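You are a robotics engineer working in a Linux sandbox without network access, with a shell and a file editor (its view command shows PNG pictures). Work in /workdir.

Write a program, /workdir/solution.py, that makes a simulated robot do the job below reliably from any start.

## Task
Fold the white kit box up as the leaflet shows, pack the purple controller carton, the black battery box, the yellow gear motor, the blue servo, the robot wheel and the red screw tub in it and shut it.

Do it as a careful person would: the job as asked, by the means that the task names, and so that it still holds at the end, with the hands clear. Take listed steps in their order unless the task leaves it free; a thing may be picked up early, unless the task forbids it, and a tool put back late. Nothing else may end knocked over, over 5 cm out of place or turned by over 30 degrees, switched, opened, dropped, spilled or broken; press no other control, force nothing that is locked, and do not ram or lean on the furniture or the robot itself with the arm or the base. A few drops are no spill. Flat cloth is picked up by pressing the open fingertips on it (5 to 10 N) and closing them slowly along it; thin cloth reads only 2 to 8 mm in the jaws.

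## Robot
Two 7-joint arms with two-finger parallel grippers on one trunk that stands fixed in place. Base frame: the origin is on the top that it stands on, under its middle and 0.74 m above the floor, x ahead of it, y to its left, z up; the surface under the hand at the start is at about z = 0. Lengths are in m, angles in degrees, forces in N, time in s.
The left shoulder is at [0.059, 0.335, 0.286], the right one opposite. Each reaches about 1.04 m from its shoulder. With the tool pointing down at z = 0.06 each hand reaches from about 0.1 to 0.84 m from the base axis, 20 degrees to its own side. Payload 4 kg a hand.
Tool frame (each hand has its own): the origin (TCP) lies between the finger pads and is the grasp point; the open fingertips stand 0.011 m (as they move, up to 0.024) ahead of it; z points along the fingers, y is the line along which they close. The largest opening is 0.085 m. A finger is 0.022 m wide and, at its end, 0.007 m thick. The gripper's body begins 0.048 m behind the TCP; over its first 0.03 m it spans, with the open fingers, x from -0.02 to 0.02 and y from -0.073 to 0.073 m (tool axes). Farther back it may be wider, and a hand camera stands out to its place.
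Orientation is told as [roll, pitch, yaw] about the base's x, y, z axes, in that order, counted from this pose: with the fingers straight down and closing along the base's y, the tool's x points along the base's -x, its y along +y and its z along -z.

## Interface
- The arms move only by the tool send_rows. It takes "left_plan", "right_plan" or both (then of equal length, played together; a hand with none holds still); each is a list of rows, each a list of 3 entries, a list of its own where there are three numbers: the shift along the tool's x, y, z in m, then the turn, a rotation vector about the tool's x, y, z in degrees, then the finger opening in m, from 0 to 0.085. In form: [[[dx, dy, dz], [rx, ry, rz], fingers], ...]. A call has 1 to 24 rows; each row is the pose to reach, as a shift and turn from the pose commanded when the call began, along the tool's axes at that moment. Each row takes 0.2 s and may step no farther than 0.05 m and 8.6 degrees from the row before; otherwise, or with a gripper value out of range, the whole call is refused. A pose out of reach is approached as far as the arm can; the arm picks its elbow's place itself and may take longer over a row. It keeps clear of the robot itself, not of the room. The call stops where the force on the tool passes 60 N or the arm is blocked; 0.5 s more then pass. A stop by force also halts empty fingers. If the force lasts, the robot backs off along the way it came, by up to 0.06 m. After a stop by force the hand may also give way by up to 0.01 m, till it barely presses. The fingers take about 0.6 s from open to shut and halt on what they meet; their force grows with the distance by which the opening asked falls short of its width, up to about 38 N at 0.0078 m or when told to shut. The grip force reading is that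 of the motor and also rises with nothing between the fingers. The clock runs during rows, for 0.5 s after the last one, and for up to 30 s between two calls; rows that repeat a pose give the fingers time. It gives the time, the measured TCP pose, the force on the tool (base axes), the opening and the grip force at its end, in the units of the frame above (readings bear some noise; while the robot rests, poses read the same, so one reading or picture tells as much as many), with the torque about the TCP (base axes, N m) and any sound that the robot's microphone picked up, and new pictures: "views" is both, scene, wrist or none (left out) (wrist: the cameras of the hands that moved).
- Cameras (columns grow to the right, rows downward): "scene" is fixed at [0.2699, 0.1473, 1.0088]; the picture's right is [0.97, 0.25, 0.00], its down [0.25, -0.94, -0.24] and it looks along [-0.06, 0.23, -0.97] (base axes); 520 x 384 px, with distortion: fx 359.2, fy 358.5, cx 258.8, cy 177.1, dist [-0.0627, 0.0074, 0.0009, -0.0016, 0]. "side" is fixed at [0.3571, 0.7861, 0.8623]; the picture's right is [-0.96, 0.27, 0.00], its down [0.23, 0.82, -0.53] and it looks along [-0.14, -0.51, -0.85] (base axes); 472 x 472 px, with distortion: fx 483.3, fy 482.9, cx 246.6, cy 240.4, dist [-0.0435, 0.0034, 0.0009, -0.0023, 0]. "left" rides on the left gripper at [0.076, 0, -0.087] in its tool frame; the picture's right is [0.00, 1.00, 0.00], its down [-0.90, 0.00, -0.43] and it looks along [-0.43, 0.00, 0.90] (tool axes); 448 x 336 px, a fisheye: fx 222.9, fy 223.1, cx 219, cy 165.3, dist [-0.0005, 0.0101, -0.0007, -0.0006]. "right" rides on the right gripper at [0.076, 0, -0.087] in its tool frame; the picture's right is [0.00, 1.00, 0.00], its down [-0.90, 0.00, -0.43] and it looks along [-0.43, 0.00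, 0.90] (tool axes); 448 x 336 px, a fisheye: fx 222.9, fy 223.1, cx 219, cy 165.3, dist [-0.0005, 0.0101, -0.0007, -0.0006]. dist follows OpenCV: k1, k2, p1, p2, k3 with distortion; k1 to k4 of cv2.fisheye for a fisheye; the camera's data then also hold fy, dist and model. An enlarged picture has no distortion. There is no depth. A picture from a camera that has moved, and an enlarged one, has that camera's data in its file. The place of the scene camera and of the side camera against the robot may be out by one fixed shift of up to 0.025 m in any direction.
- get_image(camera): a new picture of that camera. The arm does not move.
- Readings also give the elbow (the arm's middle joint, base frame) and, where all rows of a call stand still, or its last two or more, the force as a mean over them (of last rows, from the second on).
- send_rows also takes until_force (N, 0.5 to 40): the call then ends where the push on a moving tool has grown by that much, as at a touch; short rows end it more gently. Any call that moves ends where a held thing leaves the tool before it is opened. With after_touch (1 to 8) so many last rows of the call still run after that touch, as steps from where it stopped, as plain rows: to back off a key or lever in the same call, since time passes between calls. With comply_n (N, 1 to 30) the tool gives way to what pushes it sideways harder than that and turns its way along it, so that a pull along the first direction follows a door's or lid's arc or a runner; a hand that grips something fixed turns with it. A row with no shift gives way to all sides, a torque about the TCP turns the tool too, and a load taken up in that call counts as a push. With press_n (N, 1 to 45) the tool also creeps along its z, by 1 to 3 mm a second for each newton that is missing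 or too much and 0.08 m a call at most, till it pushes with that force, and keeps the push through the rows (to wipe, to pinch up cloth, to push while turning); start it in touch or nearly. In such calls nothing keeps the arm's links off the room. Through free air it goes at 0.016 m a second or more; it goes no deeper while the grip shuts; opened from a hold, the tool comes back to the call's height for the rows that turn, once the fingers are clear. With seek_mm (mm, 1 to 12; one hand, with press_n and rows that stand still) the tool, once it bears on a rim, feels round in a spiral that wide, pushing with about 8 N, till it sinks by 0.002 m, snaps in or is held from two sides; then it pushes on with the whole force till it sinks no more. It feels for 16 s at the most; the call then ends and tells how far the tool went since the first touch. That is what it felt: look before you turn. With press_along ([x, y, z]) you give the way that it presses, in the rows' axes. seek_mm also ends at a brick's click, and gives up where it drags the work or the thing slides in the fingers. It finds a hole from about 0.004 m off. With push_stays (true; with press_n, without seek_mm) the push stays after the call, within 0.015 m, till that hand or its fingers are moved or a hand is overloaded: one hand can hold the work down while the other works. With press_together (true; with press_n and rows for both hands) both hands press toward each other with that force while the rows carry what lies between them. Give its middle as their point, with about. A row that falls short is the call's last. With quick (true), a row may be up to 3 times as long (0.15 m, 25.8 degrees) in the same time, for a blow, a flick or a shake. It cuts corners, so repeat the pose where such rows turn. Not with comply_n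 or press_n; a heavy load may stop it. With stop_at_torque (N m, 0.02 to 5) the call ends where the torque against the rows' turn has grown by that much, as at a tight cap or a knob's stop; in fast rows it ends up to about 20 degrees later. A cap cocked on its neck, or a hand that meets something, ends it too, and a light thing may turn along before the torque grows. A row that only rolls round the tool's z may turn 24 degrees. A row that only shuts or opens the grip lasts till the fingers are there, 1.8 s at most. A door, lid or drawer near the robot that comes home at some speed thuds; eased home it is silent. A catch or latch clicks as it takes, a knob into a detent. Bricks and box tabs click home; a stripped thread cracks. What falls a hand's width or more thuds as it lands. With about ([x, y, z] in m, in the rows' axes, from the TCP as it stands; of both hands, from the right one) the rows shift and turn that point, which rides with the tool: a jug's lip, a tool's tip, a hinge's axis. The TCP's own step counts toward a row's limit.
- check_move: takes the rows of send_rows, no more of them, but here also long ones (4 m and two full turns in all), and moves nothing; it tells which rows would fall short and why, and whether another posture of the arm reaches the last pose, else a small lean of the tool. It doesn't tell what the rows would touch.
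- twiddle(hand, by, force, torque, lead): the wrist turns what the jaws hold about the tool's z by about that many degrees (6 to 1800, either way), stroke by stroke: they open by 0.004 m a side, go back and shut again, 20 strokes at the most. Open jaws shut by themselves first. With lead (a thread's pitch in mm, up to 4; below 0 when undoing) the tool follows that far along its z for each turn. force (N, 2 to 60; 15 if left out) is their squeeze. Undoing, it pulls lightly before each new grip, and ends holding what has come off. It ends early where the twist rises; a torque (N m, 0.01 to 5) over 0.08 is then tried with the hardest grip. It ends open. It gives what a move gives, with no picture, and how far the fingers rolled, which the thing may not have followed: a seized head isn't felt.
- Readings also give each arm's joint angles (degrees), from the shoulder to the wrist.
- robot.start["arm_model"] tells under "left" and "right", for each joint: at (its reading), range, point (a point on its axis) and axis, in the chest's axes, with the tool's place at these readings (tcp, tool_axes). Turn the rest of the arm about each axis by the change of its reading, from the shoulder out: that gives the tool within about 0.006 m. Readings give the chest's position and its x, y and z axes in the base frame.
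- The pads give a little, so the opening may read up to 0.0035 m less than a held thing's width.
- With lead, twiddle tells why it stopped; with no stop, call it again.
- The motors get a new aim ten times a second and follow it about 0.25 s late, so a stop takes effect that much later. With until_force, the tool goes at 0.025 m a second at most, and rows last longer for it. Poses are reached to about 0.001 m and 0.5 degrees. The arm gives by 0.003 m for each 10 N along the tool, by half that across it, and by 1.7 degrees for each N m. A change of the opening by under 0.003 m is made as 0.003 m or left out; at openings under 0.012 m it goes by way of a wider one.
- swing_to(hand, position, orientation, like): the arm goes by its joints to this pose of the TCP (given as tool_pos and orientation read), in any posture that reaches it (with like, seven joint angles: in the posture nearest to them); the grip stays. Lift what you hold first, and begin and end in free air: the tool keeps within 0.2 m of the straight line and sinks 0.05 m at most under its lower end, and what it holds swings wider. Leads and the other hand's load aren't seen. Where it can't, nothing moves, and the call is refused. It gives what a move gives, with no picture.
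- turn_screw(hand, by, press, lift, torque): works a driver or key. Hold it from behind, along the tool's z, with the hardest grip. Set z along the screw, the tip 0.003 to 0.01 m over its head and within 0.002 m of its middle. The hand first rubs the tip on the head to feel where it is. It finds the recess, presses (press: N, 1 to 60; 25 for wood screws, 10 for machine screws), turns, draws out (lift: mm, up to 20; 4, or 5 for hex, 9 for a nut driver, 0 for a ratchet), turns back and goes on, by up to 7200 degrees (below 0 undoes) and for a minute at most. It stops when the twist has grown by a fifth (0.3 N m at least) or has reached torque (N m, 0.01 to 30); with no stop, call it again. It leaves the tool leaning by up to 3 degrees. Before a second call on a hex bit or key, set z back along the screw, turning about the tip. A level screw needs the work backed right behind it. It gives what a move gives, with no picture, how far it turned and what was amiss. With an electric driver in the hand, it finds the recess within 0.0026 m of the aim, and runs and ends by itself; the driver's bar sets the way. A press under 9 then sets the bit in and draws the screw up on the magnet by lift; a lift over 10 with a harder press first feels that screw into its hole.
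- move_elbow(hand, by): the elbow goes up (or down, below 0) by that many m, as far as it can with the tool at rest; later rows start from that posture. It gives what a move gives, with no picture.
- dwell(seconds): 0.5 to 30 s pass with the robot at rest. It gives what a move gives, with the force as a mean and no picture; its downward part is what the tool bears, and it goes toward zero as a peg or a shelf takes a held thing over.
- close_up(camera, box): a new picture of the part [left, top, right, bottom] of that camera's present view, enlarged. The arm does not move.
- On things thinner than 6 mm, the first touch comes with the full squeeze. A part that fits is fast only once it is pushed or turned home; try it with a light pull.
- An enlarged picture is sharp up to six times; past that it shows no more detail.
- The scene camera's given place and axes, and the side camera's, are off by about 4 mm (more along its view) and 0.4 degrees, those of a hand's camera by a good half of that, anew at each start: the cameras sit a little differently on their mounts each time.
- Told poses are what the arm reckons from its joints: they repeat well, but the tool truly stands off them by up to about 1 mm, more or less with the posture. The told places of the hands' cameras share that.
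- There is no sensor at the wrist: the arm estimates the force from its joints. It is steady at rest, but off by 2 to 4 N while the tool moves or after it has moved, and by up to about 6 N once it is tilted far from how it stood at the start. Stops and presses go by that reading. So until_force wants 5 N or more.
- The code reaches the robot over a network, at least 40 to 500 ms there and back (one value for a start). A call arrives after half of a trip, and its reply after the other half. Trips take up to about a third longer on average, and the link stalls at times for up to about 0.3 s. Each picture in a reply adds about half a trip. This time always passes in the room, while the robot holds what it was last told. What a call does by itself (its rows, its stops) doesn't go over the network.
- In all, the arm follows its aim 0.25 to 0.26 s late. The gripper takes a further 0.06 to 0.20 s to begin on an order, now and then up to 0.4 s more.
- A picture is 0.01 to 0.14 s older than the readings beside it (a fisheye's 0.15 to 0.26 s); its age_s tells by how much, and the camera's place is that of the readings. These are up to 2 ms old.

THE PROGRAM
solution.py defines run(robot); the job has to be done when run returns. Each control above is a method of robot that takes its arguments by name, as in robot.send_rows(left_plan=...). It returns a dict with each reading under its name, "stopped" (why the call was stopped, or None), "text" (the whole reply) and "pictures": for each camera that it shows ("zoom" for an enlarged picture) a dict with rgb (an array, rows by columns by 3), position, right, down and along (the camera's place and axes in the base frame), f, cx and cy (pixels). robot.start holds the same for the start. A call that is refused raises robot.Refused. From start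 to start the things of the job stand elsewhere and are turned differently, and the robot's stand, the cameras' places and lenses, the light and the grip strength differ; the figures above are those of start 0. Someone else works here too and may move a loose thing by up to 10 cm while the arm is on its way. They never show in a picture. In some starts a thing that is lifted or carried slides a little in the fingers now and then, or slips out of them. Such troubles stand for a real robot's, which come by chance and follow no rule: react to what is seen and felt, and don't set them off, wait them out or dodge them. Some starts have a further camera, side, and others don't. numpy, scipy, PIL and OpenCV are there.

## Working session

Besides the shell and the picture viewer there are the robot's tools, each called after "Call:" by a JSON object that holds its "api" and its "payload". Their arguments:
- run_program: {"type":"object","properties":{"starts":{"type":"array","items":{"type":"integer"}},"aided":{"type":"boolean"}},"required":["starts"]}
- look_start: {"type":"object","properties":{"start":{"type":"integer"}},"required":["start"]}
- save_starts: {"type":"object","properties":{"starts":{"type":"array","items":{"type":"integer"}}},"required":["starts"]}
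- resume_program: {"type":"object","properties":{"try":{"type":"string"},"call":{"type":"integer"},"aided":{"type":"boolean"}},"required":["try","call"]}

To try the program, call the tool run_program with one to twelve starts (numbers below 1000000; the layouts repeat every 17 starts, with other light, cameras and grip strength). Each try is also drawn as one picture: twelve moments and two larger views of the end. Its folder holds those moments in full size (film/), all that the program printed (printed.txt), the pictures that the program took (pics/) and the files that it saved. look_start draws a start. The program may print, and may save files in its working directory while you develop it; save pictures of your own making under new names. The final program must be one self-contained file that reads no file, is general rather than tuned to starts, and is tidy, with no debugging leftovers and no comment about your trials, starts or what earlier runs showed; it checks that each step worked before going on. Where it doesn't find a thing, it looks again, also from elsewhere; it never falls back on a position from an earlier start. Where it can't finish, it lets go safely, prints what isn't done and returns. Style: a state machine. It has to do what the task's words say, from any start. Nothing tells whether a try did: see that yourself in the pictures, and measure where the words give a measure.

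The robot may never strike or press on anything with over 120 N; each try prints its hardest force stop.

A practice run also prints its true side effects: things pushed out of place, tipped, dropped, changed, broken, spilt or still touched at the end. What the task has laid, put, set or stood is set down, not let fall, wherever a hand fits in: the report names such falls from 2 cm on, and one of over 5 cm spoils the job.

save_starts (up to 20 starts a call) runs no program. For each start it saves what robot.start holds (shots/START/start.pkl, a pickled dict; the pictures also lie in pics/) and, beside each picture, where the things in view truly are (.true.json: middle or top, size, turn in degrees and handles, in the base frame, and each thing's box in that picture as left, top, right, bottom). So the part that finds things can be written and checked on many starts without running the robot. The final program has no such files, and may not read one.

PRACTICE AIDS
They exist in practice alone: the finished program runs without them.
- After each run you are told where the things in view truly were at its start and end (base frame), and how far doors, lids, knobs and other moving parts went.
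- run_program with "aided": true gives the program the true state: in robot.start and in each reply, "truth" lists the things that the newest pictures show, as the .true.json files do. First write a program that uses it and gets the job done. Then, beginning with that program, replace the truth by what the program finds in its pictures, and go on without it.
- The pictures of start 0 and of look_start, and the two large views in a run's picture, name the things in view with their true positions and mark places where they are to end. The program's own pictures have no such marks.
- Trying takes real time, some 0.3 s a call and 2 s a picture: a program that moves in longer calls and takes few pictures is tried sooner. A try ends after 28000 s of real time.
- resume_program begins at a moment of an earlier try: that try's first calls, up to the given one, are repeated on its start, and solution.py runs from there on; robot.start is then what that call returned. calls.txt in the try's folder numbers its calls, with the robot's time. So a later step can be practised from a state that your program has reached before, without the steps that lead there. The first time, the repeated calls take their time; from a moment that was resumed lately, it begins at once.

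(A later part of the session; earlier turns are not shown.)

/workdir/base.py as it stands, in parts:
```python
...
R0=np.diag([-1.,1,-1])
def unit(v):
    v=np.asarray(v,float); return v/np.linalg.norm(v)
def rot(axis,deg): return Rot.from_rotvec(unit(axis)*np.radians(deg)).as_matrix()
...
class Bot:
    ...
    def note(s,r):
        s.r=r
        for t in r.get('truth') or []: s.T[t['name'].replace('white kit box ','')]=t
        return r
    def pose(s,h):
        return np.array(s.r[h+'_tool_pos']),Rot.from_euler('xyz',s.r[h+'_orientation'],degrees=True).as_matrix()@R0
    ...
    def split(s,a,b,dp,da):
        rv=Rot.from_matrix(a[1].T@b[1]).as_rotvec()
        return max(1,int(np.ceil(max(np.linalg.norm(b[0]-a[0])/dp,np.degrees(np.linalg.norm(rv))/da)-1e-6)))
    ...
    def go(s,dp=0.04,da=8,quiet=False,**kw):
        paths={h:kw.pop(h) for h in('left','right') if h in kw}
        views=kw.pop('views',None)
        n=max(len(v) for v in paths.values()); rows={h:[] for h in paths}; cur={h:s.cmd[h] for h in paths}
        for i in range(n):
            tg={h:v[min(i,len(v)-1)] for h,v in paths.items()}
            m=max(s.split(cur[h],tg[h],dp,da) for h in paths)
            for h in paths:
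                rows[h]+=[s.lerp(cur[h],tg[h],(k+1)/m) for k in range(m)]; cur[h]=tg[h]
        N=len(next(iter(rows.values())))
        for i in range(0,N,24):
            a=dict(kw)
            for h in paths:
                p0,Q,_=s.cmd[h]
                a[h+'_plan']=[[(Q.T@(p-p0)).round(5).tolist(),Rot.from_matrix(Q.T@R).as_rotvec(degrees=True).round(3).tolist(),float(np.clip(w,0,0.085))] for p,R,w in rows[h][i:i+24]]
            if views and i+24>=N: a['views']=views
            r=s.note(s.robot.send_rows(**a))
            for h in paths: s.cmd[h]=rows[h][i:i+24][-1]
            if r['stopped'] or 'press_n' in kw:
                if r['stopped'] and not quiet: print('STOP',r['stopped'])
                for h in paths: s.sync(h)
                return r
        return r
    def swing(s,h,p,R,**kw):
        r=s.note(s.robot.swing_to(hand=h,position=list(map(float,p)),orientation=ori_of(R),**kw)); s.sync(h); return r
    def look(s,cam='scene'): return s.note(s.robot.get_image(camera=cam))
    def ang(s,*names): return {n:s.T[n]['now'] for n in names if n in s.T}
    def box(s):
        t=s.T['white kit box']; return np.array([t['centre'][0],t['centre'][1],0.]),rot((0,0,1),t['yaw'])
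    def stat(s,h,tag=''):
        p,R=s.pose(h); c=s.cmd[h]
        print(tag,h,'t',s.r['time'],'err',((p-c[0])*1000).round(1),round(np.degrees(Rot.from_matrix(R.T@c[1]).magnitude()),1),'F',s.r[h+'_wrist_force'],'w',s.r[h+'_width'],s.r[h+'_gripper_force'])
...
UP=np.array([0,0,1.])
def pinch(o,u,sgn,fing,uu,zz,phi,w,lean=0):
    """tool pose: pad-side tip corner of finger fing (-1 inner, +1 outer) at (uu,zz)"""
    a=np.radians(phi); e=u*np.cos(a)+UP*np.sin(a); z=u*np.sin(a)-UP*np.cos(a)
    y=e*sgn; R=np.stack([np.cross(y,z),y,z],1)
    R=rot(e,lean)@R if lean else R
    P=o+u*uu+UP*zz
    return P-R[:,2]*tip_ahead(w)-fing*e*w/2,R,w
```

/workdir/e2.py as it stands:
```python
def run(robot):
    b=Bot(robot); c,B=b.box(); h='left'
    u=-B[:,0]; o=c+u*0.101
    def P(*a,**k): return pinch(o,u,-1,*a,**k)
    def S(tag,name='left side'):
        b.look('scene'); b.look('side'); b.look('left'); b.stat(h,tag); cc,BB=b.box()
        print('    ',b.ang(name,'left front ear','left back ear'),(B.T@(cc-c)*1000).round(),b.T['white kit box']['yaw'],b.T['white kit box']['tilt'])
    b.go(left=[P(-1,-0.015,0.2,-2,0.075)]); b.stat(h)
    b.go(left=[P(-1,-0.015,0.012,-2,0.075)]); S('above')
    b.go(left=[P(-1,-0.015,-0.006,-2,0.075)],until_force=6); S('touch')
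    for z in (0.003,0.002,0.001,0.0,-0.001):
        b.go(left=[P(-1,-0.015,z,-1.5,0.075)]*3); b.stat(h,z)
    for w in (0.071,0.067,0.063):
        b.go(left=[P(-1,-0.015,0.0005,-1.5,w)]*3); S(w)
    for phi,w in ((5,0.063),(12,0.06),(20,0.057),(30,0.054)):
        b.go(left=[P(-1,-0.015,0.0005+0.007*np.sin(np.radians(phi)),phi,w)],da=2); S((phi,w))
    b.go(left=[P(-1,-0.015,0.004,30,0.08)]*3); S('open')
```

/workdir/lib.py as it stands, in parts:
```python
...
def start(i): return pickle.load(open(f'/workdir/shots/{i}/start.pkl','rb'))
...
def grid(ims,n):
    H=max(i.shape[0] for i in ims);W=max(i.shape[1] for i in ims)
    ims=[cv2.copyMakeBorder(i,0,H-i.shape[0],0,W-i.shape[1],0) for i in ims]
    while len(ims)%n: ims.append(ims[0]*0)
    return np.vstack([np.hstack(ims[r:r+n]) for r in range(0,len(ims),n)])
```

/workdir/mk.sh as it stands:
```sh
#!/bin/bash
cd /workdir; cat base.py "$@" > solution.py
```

Call:
{"api": "run_program", "payload": {"starts": [1], "aided": true}}

```text
start 1: the program crashed; ended at 9 s after 5 calls; force stops 0; side effects: none; picture: runs/004_start1/film.png
truly, at the start (base frame, m): white kit box middle [0.31, 0.35, 0.001], turned 127.0 degrees; purple controller carton middle [0.608, 0.663, 0.013], turned -115.0 degrees; white kit box inside top [0.31, 0.349, 0.002], turned 127.0 degrees; black battery box middle [0.569, 0.584, 0.013], turned -118.0 degrees; yellow gear motor middle [0.539, 0.697, 0.014], turned -114.0 degrees; blue servo middle [0.502, 0.617, 0.012], turned -117.0 degrees; robot wheel middle [0.471, 0.73, 0.013], turned -113.0 degrees; red screw tub middle [0.432, 0.651, 0.014], turned -116.0 degrees; box leaflet middle [0.548, 0.109, 0.133], turned -137.0 degrees; white kit box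 left back ear middle [0.308, 0.188, 0.001], turned to 0.0 degrees (shut 90.0, open 0.0); white kit box left lid wing middle [0.222, 0.133, 0.001], turned to 0.0 degrees (shut 90.0, open 0.0); white kit box left side middle [0.388, 0.249, 0.001], turned to 0.0 degrees (shut 90.0, open 0.0); white kit box right front ear middle [0.314, 0.513, 0.001], turned to -0.0 degrees (shut 90.0, open 0.0); white kit box back wall middle [0.23, 0.289, 0.001], turned to -0.0 degrees (shut 90.0, open 0.0); white kit box left front ear middle [0.468, 0.311, 0.001], turned to -0.0 degrees (shut 90.0, open 0.0); white kit box right side middle [0.233, 0.451, 0.001], turned to 0.0 degrees (shut 90.0, open 0.0)
truly, at the end (base frame, m): white kit box middle [0.31, 0.35, 0.001], turned 127.0 degrees; purple controller carton middle [0.608, 0.663, 0.013], turned -115.0 degrees; white kit box inside top [0.31, 0.349, 0.002], turned 127.0 degrees; black battery box middle [0.569, 0.584, 0.013], turned -118.0 degrees; yellow gear motor middle [0.539, 0.697, 0.014], turned -114.0 degrees; blue servo middle [0.502, 0.617, 0.012], turned -117.0 degrees; robot wheel middle [0.471, 0.73, 0.013], turned -113.0 degrees; red screw tub middle [0.432, 0.651, 0.014], turned -116.0 degrees; white kit box left side middle [0.388, 0.249, 0.001], turned to 0.0 degrees (shut 90.0, open 0.0); white kit box left back ear middle [0.308, 0.188, 0.001], turned to 0.0 degrees (shut 90.0, open 0.0); white kit box left front ear middle [0.468, 0.311, 0.001], turned to -0.0 degrees (shut 90.0, open 0.0); box leaflet middle [0.548, 0.109, 0.133], turned -137.0 degrees; white kit box back wall middle [0.23, 0.289, 0.001], turned to -0.0 degrees (shut 90.0, open 0.0); white kit box front wall middle [0.391, 0.412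, 0.001], turned to -0.0 degrees (shut 90.0, open 0.0); white kit box wall top middle [0.414, 0.429, 0.001], turned to -0.0 degrees (shut 90.0, open 0.0); white kit box left lid wing middle [0.222, 0.133, 0.001], turned to 0.0 degrees (shut 90.0, open 0.0)
truly, parts that move: white kit box left back ear turns from 90 (shut) to 0 (open) degrees: 0 at the start, 0 to 0 on the way, 0 at the end; white kit box left lid wing turns from 90 (shut) to 0 (open) degrees: 0 at the start, 0 to 0 on the way, 0 at the end; white kit box left side turns from 90 (shut) to 0 (open) degrees: 0 at the start, 0 to 0 on the way, 0 at the end; white kit box right front ear turns from 90 (shut) to 0 (open) degrees: -0 at the start, -0 to -0 on the way, -0 at the end; white kit box back wall turns from 90 (shut) to 0 (open) degrees: -0 at the start, -0 to -0 on the way, -0 at the end; white kit box left front ear turns from 90 (shut) to 0 (open) degrees: -0 at the start, -0 to -0 on the way, -0 at the end; white kit box right side turns from 90 (shut) to 0 (open) degrees: 0 at the start, 0 to 0 on the way, 0 at the end; white kit box front wall turns from 90 (shut) to 0 (open) degrees: -0 at the start, -0 to -0 on the way, -0 at the end
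 left t 7.4 err [-0.5 -1.4 -0.3] 0.2 F [0.4, -0.2, 0.0] w 0.0765 0.0
Traceback (most recent call last):
  File "solution.py", line 99, in run
    b.go(left=[P(-1,-0.015,0.012,-2,0.075)]); S('above')
                                              ~^^^^^^^^^
  File "solution.py", line 96, in S
    b.look('scene'); b.look('side'); b.look('left'); b.stat(h,tag); cc,BB=b.box()
                                                     ~~~~~~^^^^^^^
  File "solution.py", line 61, in stat
    p,R=s.pose(h); c=s.cmd[h]
        ~~~~~~^^^
  File "solution.py", line 22, in pose
    return np.array(s.r[h+'_tool_pos']),Rot.from_euler('xyz',s.r[h+'_orientation'],degrees=True).as_matrix()@R0
                    ~~~^^^^^^^^^^^^^^^
KeyError: 'left_tool_pos'
```

```bash
cd /workdir; python3 - <<'E'
s=open('base.py').read()
s=s.replace("        s.r=r\n        for t in","        s.r={**s.r,**r}\n        for t in")
open('base.py','w').write(s)
E
./mk.sh e2.py
```

```text
(no output)
```

Call:
{"api": "run_program", "payload": {"starts": [1], "aided": true}}

```text
start 1: the program ran to its end; ended at 30 s after 46 calls; force stops 0; side effects: none; picture: runs/005_start1/film.png
truly, at the start (base frame, m): white kit box middle [0.31, 0.35, 0.001], turned 127.0 degrees; purple controller carton middle [0.608, 0.663, 0.013], turned -115.0 degrees; white kit box inside top [0.31, 0.349, 0.002], turned 127.0 degrees; black battery box middle [0.569, 0.584, 0.013], turned -118.0 degrees; yellow gear motor middle [0.539, 0.697, 0.014], turned -114.0 degrees; blue servo middle [0.502, 0.617, 0.012], turned -117.0 degrees; robot wheel middle [0.471, 0.73, 0.013], turned -113.0 degrees; red screw tub middle [0.432, 0.651, 0.014], turned -116.0 degrees; box leaflet middle [0.548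, 0.109, 0.133], turned -137.0 degrees; white kit box left back ear middle [0.308, 0.188, 0.001], turned to 0.0 degrees (shut 90.0, open 0.0); white kit box left lid wing middle [0.222, 0.133, 0.001], turned to 0.0 degrees (shut 90.0, open 0.0); white kit box left side middle [0.388, 0.249, 0.001], turned to 0.0 degrees (shut 90.0, open 0.0); white kit box right front ear middle [0.314, 0.513, 0.001], turned to -0.0 degrees (shut 90.0, open 0.0); white kit box back wall middle [0.23, 0.289, 0.001], turned to -0.0 degrees (shut 90.0, open 0.0); white kit box left front ear middle [0.468, 0.311, 0.001], turned to -0.0 degrees (shut 90.0, open 0.0); white kit box right side middle [0.233, 0.451, 0.001], turned to 0.0 degrees (shut 90.0, open 0.0)
truly, at the end (base frame, m): white kit box middle [0.31, 0.35, 0.001], turned 127.0 degrees; purple controller carton middle [0.608, 0.663, 0.013], turned -115.0 degrees; white kit box inside top [0.31, 0.349, 0.002], turned 127.0 degrees; black battery box middle [0.569, 0.584, 0.013], turned -118.0 degrees; yellow gear motor middle [0.539, 0.697, 0.014], turned -114.0 degrees; blue servo middle [0.502, 0.617, 0.012], turned -117.0 degrees; robot wheel middle [0.471, 0.73, 0.013], turned -113.0 degrees; red screw tub middle [0.432, 0.651, 0.014], turned -116.0 degrees; white kit box left side middle [0.388, 0.249, 0.001], turned to 0.0 degrees (shut 90.0, open 0.0); white kit box left back ear middle [0.308, 0.188, 0.001], turned to 0.0 degrees (shut 90.0, open 0.0); white kit box left front ear middle [0.468, 0.311, 0.001], turned to -0.0 degrees (shut 90.0, open 0.0); white kit box back wall middle [0.23, 0.289, 0.001], turned to -0.0 degrees (shut 90.0, open 0.0); box leaflet middle [0.548, 0.109, 0.133], turned -137.0 degrees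; white kit box front wall middle [0.391, 0.412, 0.001], turned to -0.0 degrees (shut 90.0, open 0.0); white kit box wall top middle [0.414, 0.429, 0.001], turned to -0.0 degrees (shut 90.0, open 0.0); white kit box inner wall middle [0.436, 0.446, 0.001], turned to -0.0 degrees (shut 90.0, open 0.0)
truly, parts that move: white kit box left back ear turns from 90 (shut) to 0 (open) degrees: 0 at the start, 0 to 0 on the way, 0 at the end; white kit box left lid wing turns from 90 (shut) to 0 (open) degrees: 0 at the start, 0 to 0 on the way, 0 at the end; white kit box left side turns from 90 (shut) to 0 (open) degrees: 0 at the start, 0 to 0 on the way, 0 at the end; white kit box right front ear turns from 90 (shut) to 0 (open) degrees: -0 at the start, -0 to -0 on the way, -0 at the end; white kit box back wall turns from 90 (shut) to 0 (open) degrees: -0 at the start, -0 to -0 on the way, -0 at the end; white kit box left front ear turns from 90 (shut) to 0 (open) degrees: -0 at the start, -0 to -0 on the way, -0 at the end; white kit box right side turns from 90 (shut) to 0 (open) degrees: 0 at the start, 0 to 0 on the way, 0 at the end; white kit box front wall turns from 90 (shut) to 0 (open) degrees: -0 at the start, -0 to -0 on the way, -0 at the end
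 left t 7.4 err [-0.5 -1.4 -0.3] 0.2 F [0.4, -0.2, 0.0] w 0.0765 0.0
above left t 8.4 err [ -0.   -0.6 140.2] 0.1 F [0.3, 0.6, -2.3] w 0.0765 0.1
     {'left side': 0.0, 'left front ear': -0.0, 'left back ear': 0.0} [0. 0. 0.] 127.0 0
touch left t 9.6 err [ -0.1  -0.6 158.1] 0.1 F [0.5, 0.4, -2.2] w 0.0765 0.1
     {'left side': 0.0, 'left front ear': -0.0, 'left back ear': 0.0} [0. 0. 0.] 127.0 0
0.003 left t 11.2 err [ -1.1  -0.4 158.2] 0.1 F [0.9, 0.7, -1.4] w 0.0765 0.1
0.002 left t 12.3 err [ -1.   -0.3 158.3] 0.1 F [0.5, 1.0, -1.0] w 0.0765 0.0
0.001 left t 13.5 err [ -0.9  -0.2 158.1] 0.1 F [0.3, 1.2, -0.6] w 0.0765 0.1
0.0 left t 14.7 err [ -0.9  -0.4 158.3] 0.1 F [0.5, 0.7, 0.1] w 0.0765 0.2
-0.001 left t 15.9 err [ -1.   -0.3 158. ] 0.1 F [0.3, 1.2, 0.6] w 0.0765 0.0
0.071 left t 17.1 err [ -0.8  -0.2 157.6] 0.1 F [0.3, 0.9, 0.0] w 0.0712 0.1
     {'left side': 0.0, 'left front ear': -0.0, 'left back ear': 0.0} [0. 0. 0.] 127.0 0
0.067 left t 18.7 err [ -0.3  -0.5 157.8] 0.1 F [0.4, 1.2, 0.0] w 0.0673 0.1
     {'left side': 0.0, 'left front ear': -0.0, 'left back ear': 0.0} [0. 0. 0.] 127.0 0
0.063 left t 20.3 err [ -0.1  -0.1 158. ] 0.1 F [0.3, 0.6, -0.8] w 0.0633 0.1
     {'left side': 0.0, 'left front ear': -0.0, 'left back ear': 0.0} [0. 0. 0.] 127.0 0
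(5, 0.063) left t 22.1 err [ -0.6  -0.3 157.5] 0.1 F [-0.4, 0.0, -1.5] w 0.0633 0.0
     {'left side': 0.0, 'left front ear': -0.0, 'left back ear': 0.0} [0. 0. 0.] 127.0 0
(12, 0.06) left t 23.9 err [ -0.5  -0.1 158.6] 0.2 F [0.2, 1.4, -1.0] w 0.0605 0.1
     {'left side': 0.0, 'left front ear': -0.0, 'left back ear': 0.0} [0. 0. 0.] 127.0 0
(20, 0.057) left t 25.6 err [ -0.7  -0.4 158.1] 0.1 F [0.2, -0.4, -0.9] w 0.0573 0.2
     {'left side': 0.0, 'left front ear': -0.0, 'left back ear': 0.0} [0. 0. 0.] 127.0 0
(30, 0.054) left t 27.6 err [ -0.5  -0.1 158.3] 0.1 F [1.8, 0.5, -1.8] w 0.0545 0.0
     {'left side': 0.0, 'left front ear': -0.0, 'left back ear': 0.0} [0. 0. 0.] 127.0 0
open left t 29.2 err [ -0.5  -0.2 157.7] 0.2 F [-0.2, 0.2, -1.0] w 0.0805 0.0
     {'left side': 0.0, 'left front ear': -0.0, 'left back ear': 0.0} [0. 0. 0.] 127.0 0
```

```bash
cd /workdir; cat $(ls -d runs/* | tail -1)/printed.txt; ls $(ls -d runs/* | tail -1)/pics | grep png | tr '\n' ' '
```

```text
 left t 7.4 err [-0.5 -1.4 -0.3] 0.2 F [0.4, -0.2, 0.0] w 0.0765 0.0
above left t 8.4 err [ -0.   -0.6 140.2] 0.1 F [0.3, 0.6, -2.3] w 0.0765 0.1
     {'left side': 0.0, 'left front ear': -0.0, 'left back ear': 0.0} [0. 0. 0.] 127.0 0
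touch left t 9.6 err [ -0.1  -0.6 158.1] 0.1 F [0.5, 0.4, -2.2] w 0.0765 0.1
     {'left side': 0.0, 'left front ear': -0.0, 'left back ear': 0.0} [0. 0. 0.] 127.0 0
0.003 left t 11.2 err [ -1.1  -0.4 158.2] 0.1 F [0.9, 0.7, -1.4] w 0.0765 0.1
0.002 left t 12.3 err [ -1.   -0.3 158.3] 0.1 F [0.5, 1.0, -1.0] w 0.0765 0.0
0.001 left t 13.5 err [ -0.9  -0.2 158.1] 0.1 F [0.3, 1.2, -0.6] w 0.0765 0.1
0.0 left t 14.7 err [ -0.9  -0.4 158.3] 0.1 F [0.5, 0.7, 0.1] w 0.0765 0.2
-0.001 left t 15.9 err [ -1.   -0.3 158. ] 0.1 F [0.3, 1.2, 0.6] w 0.0765 0.0
0.071 left t 17.1 err [ -0.8  -0.2 157.6] 0.1 F [0.3, 0.9, 0.0] w 0.0712 0.1
     {'left side': 0.0, 'left front ear': -0.0, 'left back ear': 0.0} [0. 0. 0.] 127.0 0
0.067 left t 18.7 err [ -0.3  -0.5 157.8] 0.1 F [0.4, 1.2, 0.0] w 0.0673 0.1
     {'left side': 0.0, 'left front ear': -0.0, 'left back ear': 0.0} [0. 0. 0.] 127.0 0
0.063 left t 20.3 err [ -0.1  -0.1 158. ] 0.1 F [0.3, 0.6, -0.8] w 0.0633 0.1
     {'left side': 0.0, 'left front ear': -0.0, 'left back ear': 0.0} [0. 0. 0.] 127.0 0
(5, 0.063) left t 22.1 err [ -0.6  -0.3 157.5] 0.1 F [-0.4, 0.0, -1.5] w 0.0633 0.0
     {'left side': 0.0, 'left front ear': -0.0, 'left back ear': 0.0} [0. 0. 0.] 127.0 0
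(12, 0.06) left t 23.9 err [ -0.5  -0.1 158.6] 0.2 F [0.2, 1.4, -1.0] w 0.0605 0.1
     {'left side': 0.0, 'left front ear': -0.0, 'left back ear': 0.0} [0. 0. 0.] 127.0 0
(20, 0.057) left t 25.6 err [ -0.7  -0.4 158.1] 0.1 F [0.2, -0.4, -0.9] w 0.0573 0.2
     {'left side': 0.0, 'left front ear': -0.0, 'left back ear': 0.0} [0. 0. 0.] 127.0 0
(30, 0.054) left t 27.6 err [ -0.5  -0.1 158.3] 0.1 F [1.8, 0.5, -1.8] w 0.0545 0.0
     {'left side': 0.0, 'left front ear': -0.0, 'left back ear': 0.0} [0. 0. 0.] 127.0 0
open left t 29.2 err [ -0.5  -0.2 157.7] 0.2 F [-0.2, 0.2, -1.0] w 0.0805 0.0
     {'left side': 0.0, 'left front ear': -0.0, 'left back ear': 0.0} [0. 0. 0.] 127.0 0
000_left.png 000_right.png 000_scene.png 000_side.png 004_scene.png 005_side.png 006_left.png 008_scene.png 009_side.png 010_left.png 018_scene.png 019_side.png 020_left.png 022_scene.png 023_side.png 024_left.png 026_scene.png 027_side.png 028_left.png 030_scene.png 031_side.png 032_left.png 034_scene.png 035_side.png 036_left.png 038_scene.png 039_side.png 040_left.png 042_scene.png 043_side.png 044_left.png 046_scene.png 047_side.png 048_left.png 
```

```bash
cd /workdir; head -5 runs/005_start1/calls.txt; cat > e2b.py <<'E'
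def run(robot):
    b=Bot(robot); c,B=b.box(); h='left'
    u=-B[:,0]; o=c+u*0.101
    def P(*a,**k): return pinch(o,u,-1,*a,**k)
    r=b.go(left=[P(-1,-0.015,0.2,-2,0.075)]); print(r['text'][:700])
    r=b.go(left=[P(-1,-0.015,0.012,-2,0.075)]); print(r['text'],list(r))
E
./mk.sh e2b.py
```

```text
1 7.4 s send_rows
2 8.4 s send_rows
3 8.5 s get_image
4 8.6 s get_image
5 8.7 s get_image
```

Call:
{"api": "run_program", "payload": {"starts": [1], "aided": true}}

```text
start 1: the program ran to its end; ended at 8 s after 2 calls; force stops 0; side effects: none; picture: runs/006_start1/film.png
truly, at the start (base frame, m): white kit box middle [0.31, 0.35, 0.001], turned 127.0 degrees; purple controller carton middle [0.608, 0.663, 0.013], turned -115.0 degrees; white kit box inside top [0.31, 0.349, 0.002], turned 127.0 degrees; black battery box middle [0.569, 0.584, 0.013], turned -118.0 degrees; yellow gear motor middle [0.539, 0.697, 0.014], turned -114.0 degrees; blue servo middle [0.502, 0.617, 0.012], turned -117.0 degrees; robot wheel middle [0.471, 0.73, 0.013], turned -113.0 degrees; red screw tub middle [0.432, 0.651, 0.014], turned -116.0 degrees; box leaflet middle [0.548, 0.109, 0.133], turned -137.0 degrees; white kit box left back ear middle [0.308, 0.188, 0.001], turned to 0.0 degrees (shut 90.0, open 0.0); white kit box left lid wing middle [0.222, 0.133, 0.001], turned to 0.0 degrees (shut 90.0, open 0.0); white kit box left side middle [0.388, 0.249, 0.001], turned to 0.0 degrees (shut 90.0, open 0.0); white kit box right front ear middle [0.314, 0.513, 0.001], turned to -0.0 degrees (shut 90.0, open 0.0); white kit box back wall middle [0.23, 0.289, 0.001], turned to -0.0 degrees (shut 90.0, open 0.0); white kit box left front ear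 middle [0.468, 0.311, 0.001], turned to -0.0 degrees (shut 90.0, open 0.0); white kit box right side middle [0.233, 0.451, 0.001], turned to 0.0 degrees (shut 90.0, open 0.0)
truly, at the end (base frame, m): white kit box middle [0.31, 0.35, 0.001], turned 127.0 degrees; purple controller carton middle [0.608, 0.663, 0.013], turned -115.0 degrees; white kit box inside top [0.31, 0.349, 0.002], turned 127.0 degrees; black battery box middle [0.569, 0.584, 0.013], turned -118.0 degrees; yellow gear motor middle [0.539, 0.697, 0.014], turned -114.0 degrees; blue servo middle [0.502, 0.617, 0.012], turned -117.0 degrees; robot wheel middle [0.471, 0.73, 0.013], turned -113.0 degrees; red screw tub middle [0.432, 0.651, 0.014], turned -116.0 degrees; white kit box left side middle [0.388, 0.249, 0.001], turned to 0.0 degrees (shut 90.0, open 0.0); white kit box left back ear middle [0.308, 0.188, 0.001], turned to 0.0 degrees (shut 90.0, open 0.0); white kit box left front ear middle [0.468, 0.311, 0.001], turned to -0.0 degrees (shut 90.0, open 0.0); box leaflet middle [0.548, 0.109, 0.133], turned -137.0 degrees; white kit box back wall middle [0.23, 0.289, 0.001], turned to -0.0 degrees (shut 90.0, open 0.0); white kit box front wall middle [0.391, 0.412, 0.001], turned to -0.0 degrees (shut 90.0, open 0.0); white kit box wall top middle [0.414, 0.429, 0.001], turned to -0.0 degrees (shut 90.0, open 0.0); white kit box left lid wing middle [0.222, 0.133, 0.001], turned to 0.0 degrees (shut 90.0, open 0.0)
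truly, parts that move: white kit box left back ear turns from 90 (shut) to 0 (open) degrees: 0 at the start, 0 to 0 on the way, 0 at the end; white kit box left lid wing turns from 90 (shut) to 0 (open) degrees: 0 at the start, 0 to 0 on the way, 0 at the end; white kit box left side turns from 90 (shut) to 0 (open) degrees: 0 at the start, 0 to 0 on the way, 0 at the end; white kit box right front ear turns from 90 (shut) to 0 (open) degrees: -0 at the start, -0 to -0 on the way, -0 at the end; white kit box back wall turns from 90 (shut) to 0 (open) degrees: -0 at the start, -0 to -0 on the way, -0 at the end; white kit box left front ear turns from 90 (shut) to 0 (open) degrees: -0 at the start, -0 to -0 on the way, -0 at the end; white kit box right side turns from 90 (shut) to 0 (open) degrees: 0 at the start, 0 to 0 on the way, 0 at the end; white kit box front wall turns from 90 (shut) to 0 (open) degrees: -0 at the start, -0 to -0 on the way, -0 at the end
time: 7.4
left_tool_pos: [0.3841, 0.2496, 0.2133]
left_orientation: [2.2, 0.1, 37.0]
left_wrist_force: [0.4, -0.2, 0.0]
left_ft_torque: [0.17, 0.01, -0.12]
left_width: 0.0765
left_gripper_force: 0.0
left_joint angles: [73.1, 49.9, 105.5, 114.3, -45.5, 85.2, -172.0]
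left_elbow: [0.1672, 0.022, 0.552]
right_tool_pos: [0.3709, 0.0649, 0.3255]
right_orientation: [0.0, 0.0, 0.0]
right_wrist_force: [0.0, 0.0, -0.1]
right_ft_torque: [0.0, -0.01, 0.0]
right_width: 0.0853
right_gripper_force: 0.1
right_joint angles: [53.1, 26.7, 2.5, 68.2, -1.2, 85.1, 129.3]
right_elbow: [0.1781, -0.182, 0.6618]
left joints allow a turn about the tool's z of: [360.0, 0.0]
chest position: [0.0001, -0.0001, 0.2858]
che
time: 8.4
left_tool_pos: [0.3846, 0.2504, 0.1658]
left_orientation: [2.1, 0.1, 37.0]
left_wrist_force: [0.3, 0.6, -2.3]
left_ft_torque: [-0.01, -0.07, -0.06]
left_width: 0.0765
left_gripper_force: 0.1
left_joint angles: [71.5, 46.0, 93.7, 119.2, -46.6, 72.6, -175.0]
left_elbow: [0.1691, 0.0429, 0.573]
left hand out of reach, approached as far as the arm can: row 2 (row 2: the arm would meet the other arm; short by 0.027 m and 0.0 degrees)
right_tool_pos: [0.3709, 0.065, 0.3256]
right_orientation: [0.1, 0.0, 0.0]
right_wrist_force: [0.1, 0.1, -0.1]
right_ft_torque: [-0.02, 0.0, 0.01]
right_width: 0.0853
right_gripper_force: 0.0
right_joint angles: [53.1, 26.6, 2.5, 68.2, -1.2, 85.1, 129.3]
right_elbow: [0.1781, -0.182, 0.6618]
left joints allow a turn about the tool's z of: [360.0, 0.0]
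chest position: [0.0001, -0.0001, 0.2858]
chest axes: [[1.0, 0.0, 0.0], [0.0, 1.0, 0.0], [0.0, 0.0, 1.0]] ['stopped', 'text', 'time', 'left_tool_pos', 'left_orientation', 'left_wrist_force', 'left_ft_torque', 'left_width', 'left_gripper_force', 'left_joint angles', 'left_elbow', 'left hand out of reach, approached as far as the arm can', 'right_tool_pos', 'right_orientation', 'right_wrist_force', 'right_ft_torque', 'right_width', 'right_gripper_force', 'right_joint angles', 'right_elbow', "left joints allow a turn about the tool's z of", 'chest position', 'chest axes', 'truth', 'pictures']
```

```bash
cd /workdir; cat >> base.py <<'E'
def rodr(a,t):
    K=np.array([[0,-a[2],a[1]],[a[2],0,-a[0]],[-a[1],a[0],0]]); return np.eye(3)+np.sin(t)*K+(1-np.cos(t))*K@K
class Arm:
    def __init__(s,start,h):
        m=start['arm_model'][h]; c=np.array(start['chest position'])
        s.q0=np.radians(m['at']); s.lim=np.radians(m['range']); s.pt=np.array(m['point'])+c
        s.ax=np.array([unit(a) for a in m['axis']]); s.tcp=np.array(m['tcp'])+c
        U,_,V=np.linalg.svd(np.array(m['tool_axes']).T); s.R=U@V
    def fk(s,q):
        R=np.eye(3); t=np.zeros(3); P=[];A=[]
        for i in range(7):
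            P.append(R@s.pt[i]+t); A.append(R@s.ax[i])
            Q=rodr(s.ax[i],q[i]-s.q0[i]); t=t+R@(s.pt[i]-Q@s.pt[i]); R=R@Q
        return R@s.tcp+t,R@s.R,np.array(P),np.array(A)
    def ik(s,p,R,q=None,it=60):
        if q is None:
            w=p-R[:,2]*0.31-s.pt[1]; hd=np.arctan2(w[1],w[0])
            best=None
            for q7 in(-2,0,2):
                q=np.array([hd*s.ax[0][2],0.4,0,1.5,0,1.0,q7]); r=s.ik(p,R,q,it)
                if best is None or r[1]<best[1]-1e-4: best=r
            return best
        q=q.copy()
        for k in range(it):
            pp,RR,P,A=s.fk(q); e=np.r_[p-pp,0.3*Rot.from_matrix(R@RR.T).as_rotvec()]
            J=np.vstack([np.cross(A,pp-P).T,0.3*A.T]); Ji=J.T@np.linalg.inv(J@J.T+1e-4*np.eye(6))
            g=np.zeros(7); g[2]=-0.5*q[2]*(k<it-6)
            d=Ji@e+(np.eye(7)-Ji@J)@g; d*=min(1,0.5/(abs(d).max()+1e-9)); q=np.clip(q+d,s.lim[:,0]+0.03,s.lim[:,1]-0.03)
            if abs(d).max()<1e-4: break
        return q,np.linalg.norm(e)
def to(b,h,pose):
    if not hasattr(b,'arm'): b.arm={k:Arm(b.robot.start,k) for k in('left','right')} if 'arm_model' in b.robot.start else None
    q,e=b.arm[h].ik(pose[0],pose[1])
    r=b.swing(h,pose[0],pose[1],like=np.degrees(q).round(1).tolist())
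    print('to',h,np.degrees(q).round(),round(e,4),r[h+'_joint angles'],r['time'])
    if abs(pose[2]-b.cmd[h][2])>0.002: b.go(**{h:[pose]})
    else: b.cmd[h]=b.cmd[h][:2]+(pose[2],)
E
python3 - <<'E'
s=open('/workdir/base.py').read()
s=s.replace("            if r['stopped'] or 'press_n' in kw:","""            short=[k+': '+str(v) for k,v in r.items() if 'out of reach' in k]
            if short: print('SHORT',short)
            if r['stopped'] or 'press_n' in kw or short:""")
open('/workdir/base.py','w').write(s)
s=open('/workdir/e2.py').read()
s=s.replace("pinch(o,u,-1,","pinch(o,u,1,").replace("b.go(left=[P(-1,-0.015,0.2,-2,0.075)]); b.stat(h)","to(b,'right',(np.array([0.45,-0.3,0.4]),rot(UP,-90)@R0,0.085)); to(b,h,P(-1,-0.015,0.15,-2,0.075))")
open('/workdir/e2.py','w').write(s)
E
./mk.sh e2.py
```

```text
(no output)
```

Call:
{"api": "run_program", "payload": {"starts": [1], "aided": true}}

```text
start 1: the program ran to its end; ended at 35 s after 48 calls; force stops 0; side effects: kit box is still touched; picture: runs/007_start1/film.png
truly, at the start (base frame, m): white kit box middle [0.31, 0.35, 0.001], turned 127.0 degrees; purple controller carton middle [0.608, 0.663, 0.013], turned -115.0 degrees; white kit box inside top [0.31, 0.349, 0.002], turned 127.0 degrees; black battery box middle [0.569, 0.584, 0.013], turned -118.0 degrees; yellow gear motor middle [0.539, 0.697, 0.014], turned -114.0 degrees; blue servo middle [0.502, 0.617, 0.012], turned -117.0 degrees; robot wheel middle [0.471, 0.73, 0.013], turned -113.0 degrees; red screw tub middle [0.432, 0.651, 0.014], turned -116.0 degrees; box leaflet middle [0.548, 0.109, 0.133], turned -137.0 degrees; white kit box left back ear middle [0.308, 0.188, 0.001], turned to 0.0 degrees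 (shut 90.0, open 0.0); white kit box left lid wing middle [0.222, 0.133, 0.001], turned to 0.0 degrees (shut 90.0, open 0.0); white kit box left side middle [0.388, 0.249, 0.001], turned to 0.0 degrees (shut 90.0, open 0.0); white kit box right front ear middle [0.314, 0.513, 0.001], turned to -0.0 degrees (shut 90.0, open 0.0); white kit box back wall middle [0.23, 0.289, 0.001], turned to -0.0 degrees (shut 90.0, open 0.0); white kit box left front ear middle [0.468, 0.311, 0.001], turned to -0.0 degrees (shut 90.0, open 0.0); white kit box right side middle [0.233, 0.451, 0.001], turned to 0.0 degrees (shut 90.0, open 0.0)
truly, at the end (base frame, m): white kit box middle [0.308, 0.353, 0.001], turned 128.0 degrees; purple controller carton middle [0.608, 0.663, 0.013], turned -115.0 degrees; white kit box inside top [0.307, 0.352, 0.002], turned 128.0 degrees; black battery box middle [0.569, 0.584, 0.013], turned -118.0 degrees; yellow gear motor middle [0.539, 0.697, 0.014], turned -114.0 degrees; blue servo middle [0.502, 0.617, 0.012], turned -117.0 degrees; robot wheel middle [0.471, 0.73, 0.013], turned -113.0 degrees; red screw tub middle [0.432, 0.651, 0.014], turned -116.0 degrees; white kit box left side middle [0.386, 0.252, 0.001], turned to 0.1 degrees (shut 90.0, open 0.0); white kit box left back ear middle [0.306, 0.191, 0.001], turned to 0.1 degrees (shut 90.0, open 0.0); white kit box left front ear middle [0.466, 0.315, 0.001], turned to 0.1 degrees (shut 90.0, open 0.0); white kit box front wall middle [0.388, 0.415, 0.001], turned to 0.0 degrees (shut 90.0, open 0.0); white kit box back wall middle [0.228, 0.291, 0.001], turned to 0.0 degrees (shut 90.0, open 0.0); white kit box wall top middle [0.41, 0.433, 0.001], turned to 0.0 degrees (shut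 90.0, open 0.0); white kit box inner wall middle [0.433, 0.45, 0.001], turned to -0.0 degrees (shut 90.0, open 0.0); white kit box left lid wing middle [0.22, 0.136, 0.001], turned to 0.0 degrees (shut 90.0, open 0.0)
truly, parts that move: white kit box left back ear turns from 90 (shut) to 0 (open) degrees: 0 at the start, 0 to 0.1 on the way, 0.1 at the end; white kit box left lid wing turns from 90 (shut) to 0 (open) degrees: 0 at the start, 0 to 0 on the way, 0 at the end; white kit box left side turns from 90 (shut) to 0 (open) degrees: 0 at the start, 0 to 0.1 on the way, 0.1 at the end; white kit box right front ear turns from 90 (shut) to 0 (open) degrees: -0 at the start, -0 to -0 on the way, -0 at the end; white kit box back wall turns from 90 (shut) to 0 (open) degrees: -0 at the start, -0 to -0 on the way, 0 at the end; white kit box left front ear turns from 90 (shut) to 0 (open) degrees: -0 at the start, -0 to 0.1 on the way, 0.1 at the end; white kit box right side turns from 90 (shut) to 0 (open) degrees: 0 at the start, 0 to 0 on the way, 0 at the end; white kit box front wall turns from 90 (shut) to 0 (open) degrees: -0 at the start, -0 to -0 on the way, 0 at the end
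to right [ 4. 11. -0. 78.  0. 92. 86.] 0.0 [28.7, 18.3, -0.7, 73.7, -0.6, 88.5, 105.6] 2.1
to left [ 15.  16.  -0. 118.   2.  48. -53.] 0.0 [13.7, 15.8, -1.3, 118.1, 2.4, 47.6, -53.6] 6.0
above left t 8.7 err [-0.1 -0.2 -0.5] 0.5 F [-0.5, -0.7, -0.5] w 0.0752 0.0
     {'left side': 0.0, 'left front ear': -0.0, 'left back ear': 0.0} [0. 0. 0.] 127.0 0
STOP stopped in row 1 (left hand): the force on the tool changed by as much as was asked; the commanded pose now lies on the row's line, as far along as the tool got
touch left t 10.5 err [0. 0. 0.] 0.0 F [-0.6, 0.5, 1.9] w 0.0755 0.5
     {'left side': 0.0, 'left front ear': 0.0, 'left back ear': 0.0} [0. 0. 0.] 127.0 0
0.003 left t 12.1 err [-0.4  0.5 -0.2] 0.4 F [-0.4, 0.7, 0.0] w 0.0752 0.1
0.002 left t 13.3 err [-0.4  0.7 -0.1] 0.4 F [0.2, 1.3, 0.1] w 0.0752 0.1
0.001 left t 14.5 err [-0.4  0.7  0.7] 0.3 F [-0.3, 1.5, 1.8] w 0.0755 0.3
0.0 left t 15.6 err [0.  0.3 1.4] 0.2 F [-0.2, 0.8, 3.6] w 0.0755 1.1
-0.001 left t 16.8 err [0.1 0.2 2.2] 0.2 F [0.4, 1.2, 6.2] w 0.076 2.4
0.071 left t 18.0 err [ 0.9 -0.4  1.1] 0.2 F [0.6, -1.1, 2.2] w 0.0715 1.4
     {'left side': 0.0, 'left front ear': 0.0, 'left back ear': 0.0} [0. 0. 0.] 127.0 0
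0.067 left t 19.6 err [0.2 0.3 0.8] 0.2 F [0.4, -1.0, 1.9] w 0.068 1.1
     {'left side': -0.0, 'left front ear': 0.0, 'left back ear': 0.0} [ 1. -1.  0.] 127.0 0
0.063 left t 21.2 err [0.8 0.2 1.5] 0.2 F [1.0, -1.1, 5.1] w 0.0635 1.0
     {'left side': -0.0, 'left front ear': 0.1, 'left back ear': 0.1} [ 4. -0.  0.] 128.0 0
(5, 0.063) left t 23.0 err [-0.4  1.3  0.5] 0.6 F [-0.3, -0.8, 0.4] w 0.0633 0.3
     {'left side': 0.0, 'left front ear': 0.1, 'left back ear': 0.1} [ 4. -0.  0.] 128.0 0
(12, 0.06) left t 24.8 err [-0.5  0.   0.5] 0.5 F [0.0, 0.5, -1.4] w 0.06 0.1
     {'left side': 0.0, 'left front ear': 0.1, 'left back ear': 0.1} [ 4. -0.  0.] 128.0 0
(20, 0.057) left t 26.5 err [-0.   0.7  0.3] 0.5 F [0.6, 0.7, 1.3] w 0.0568 0.3
     {'left side': 0.0, 'left front ear': 0.1, 'left back ear': 0.1} [ 4. -1.  0.] 128.0 0
(30, 0.054) left t 33.0 err [ 2.2  0.1 -0.4] 2.6 F [0.8, -1.4, -0.3] w 0.054 0.0
     {'left side': 0.0, 'left front ear': 0.1, 'left back ear': 0.1} [ 5. -0.  0.] 128.0 0
open left t 34.5 err [ 2.6 -0.2 -1.2] 2.7 F [0.7, -0.4, -0.7] w 0.08 0.1
     {'left side': 0.1, 'left front ear': 0.1, 'left back ear': 0.1} [ 4. -0.  0.] 128.0 0
```

```bash
cd /workdir; cat > sheet.py <<'E'
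import sys,glob,os
from lib import *
# usage: sheet.py run pattern ncol [first last] ; crop via env CROP=l,t,r,b ; SC scale
run=sys.argv[1]
d=sorted(glob.glob('runs/*'))[-1] if run=='-' else glob.glob(f'runs/{int(run):03d}_*')[0]
fs=sorted(glob.glob(f'{d}/{sys.argv[2]}'))
if len(sys.argv)>4: fs=eval('fs['+sys.argv[4]+']')
ims=[]
for f in fs:
    im=cv2.imread(f)
    if os.environ.get('CROP'):
        l,t,r,b=map(int,os.environ['CROP'].split(',')); im=im[t:b,l:r]
    sc=float(os.environ.get('SC',1)); im=cv2.resize(im,None,fx=sc,fy=sc,interpolation=cv2.INTER_AREA if sc<1 else cv2.INTER_CUBIC)
    cv2.putText(im,os.path.basename(f)[:-4],(3,14),0,0.5,(0,0,255),1); ims.append(im)
cv2.imwrite('v/a.png',grid(ims,int(sys.argv[3]))); print(d,len(ims))
E
CROP=90,110,360,290 SC=1.6 python3 sheet.py - 'pics/*left.png' 3 2:8
```

```text
runs/007_start1 6
```

View /workdir/v/a.png

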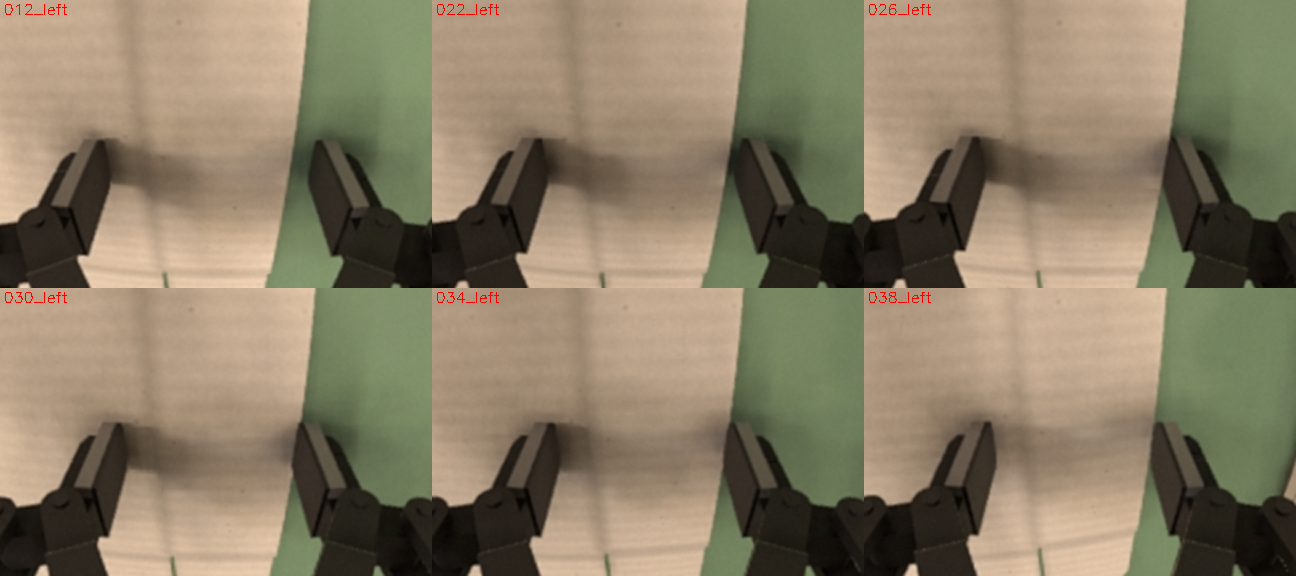

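```bash
cd /workdir; cat > e3.py <<'E'
def run(robot):
    b=Bot(robot); h='left'
    to(b,'right',(np.array([0.45,-0.3,0.4]),rot(UP,-90)@R0,0.085))
    def S(tag,name='left side'):
        b.look('left'); cc,BB=b.box(); p,R=b.pose(h); F=B.T@b.r[h+'_wrist_force']
        print(tag,'F',F.round(1),'w',b.r[h+'_width'],b.r[h+'_gripper_force'],b.ang(name),(B.T@(cc-c)*1000).round(),b.T['white kit box']['yaw'],b.T['white kit box']['tilt'])
    for k,zz in enumerate((-0.0015,-0.004)):
        b.look('scene')
        c,B=b.box(); u=-B[:,0]; o=c+u*0.101
        def P(*a,**k): return pinch(o,u,1,*a,**k)
        if k==0: to(b,h,P(-1,-0.015,0.15,-2,0.075))
        b.go(left=[P(-1,-0.015,0.012,-1,0.074)])
        b.go(left=[P(-1,-0.015,zz,-1,0.074)],dp=0.004); S('press')
        b.go(left=[P(-1,-0.015,zz,-1,0.066)]*3); S('close')
        for phi,w in ((0,0.063),(2,0.063),(5,0.060),(10,0.057),(16,0.057)):
            b.go(left=[P(-1,-0.015,zz+0.007*np.sin(np.radians(phi)),phi,w)],da=1); S((phi,w))
        b.go(left=[P(-1,-0.015,0.01,16,0.08)]*3); S('open')
        b.go(left=[P(-1,-0.015,0.06,0,0.08)]); S('up')
E
./mk.sh e3.py
```

```text
(no output)
```

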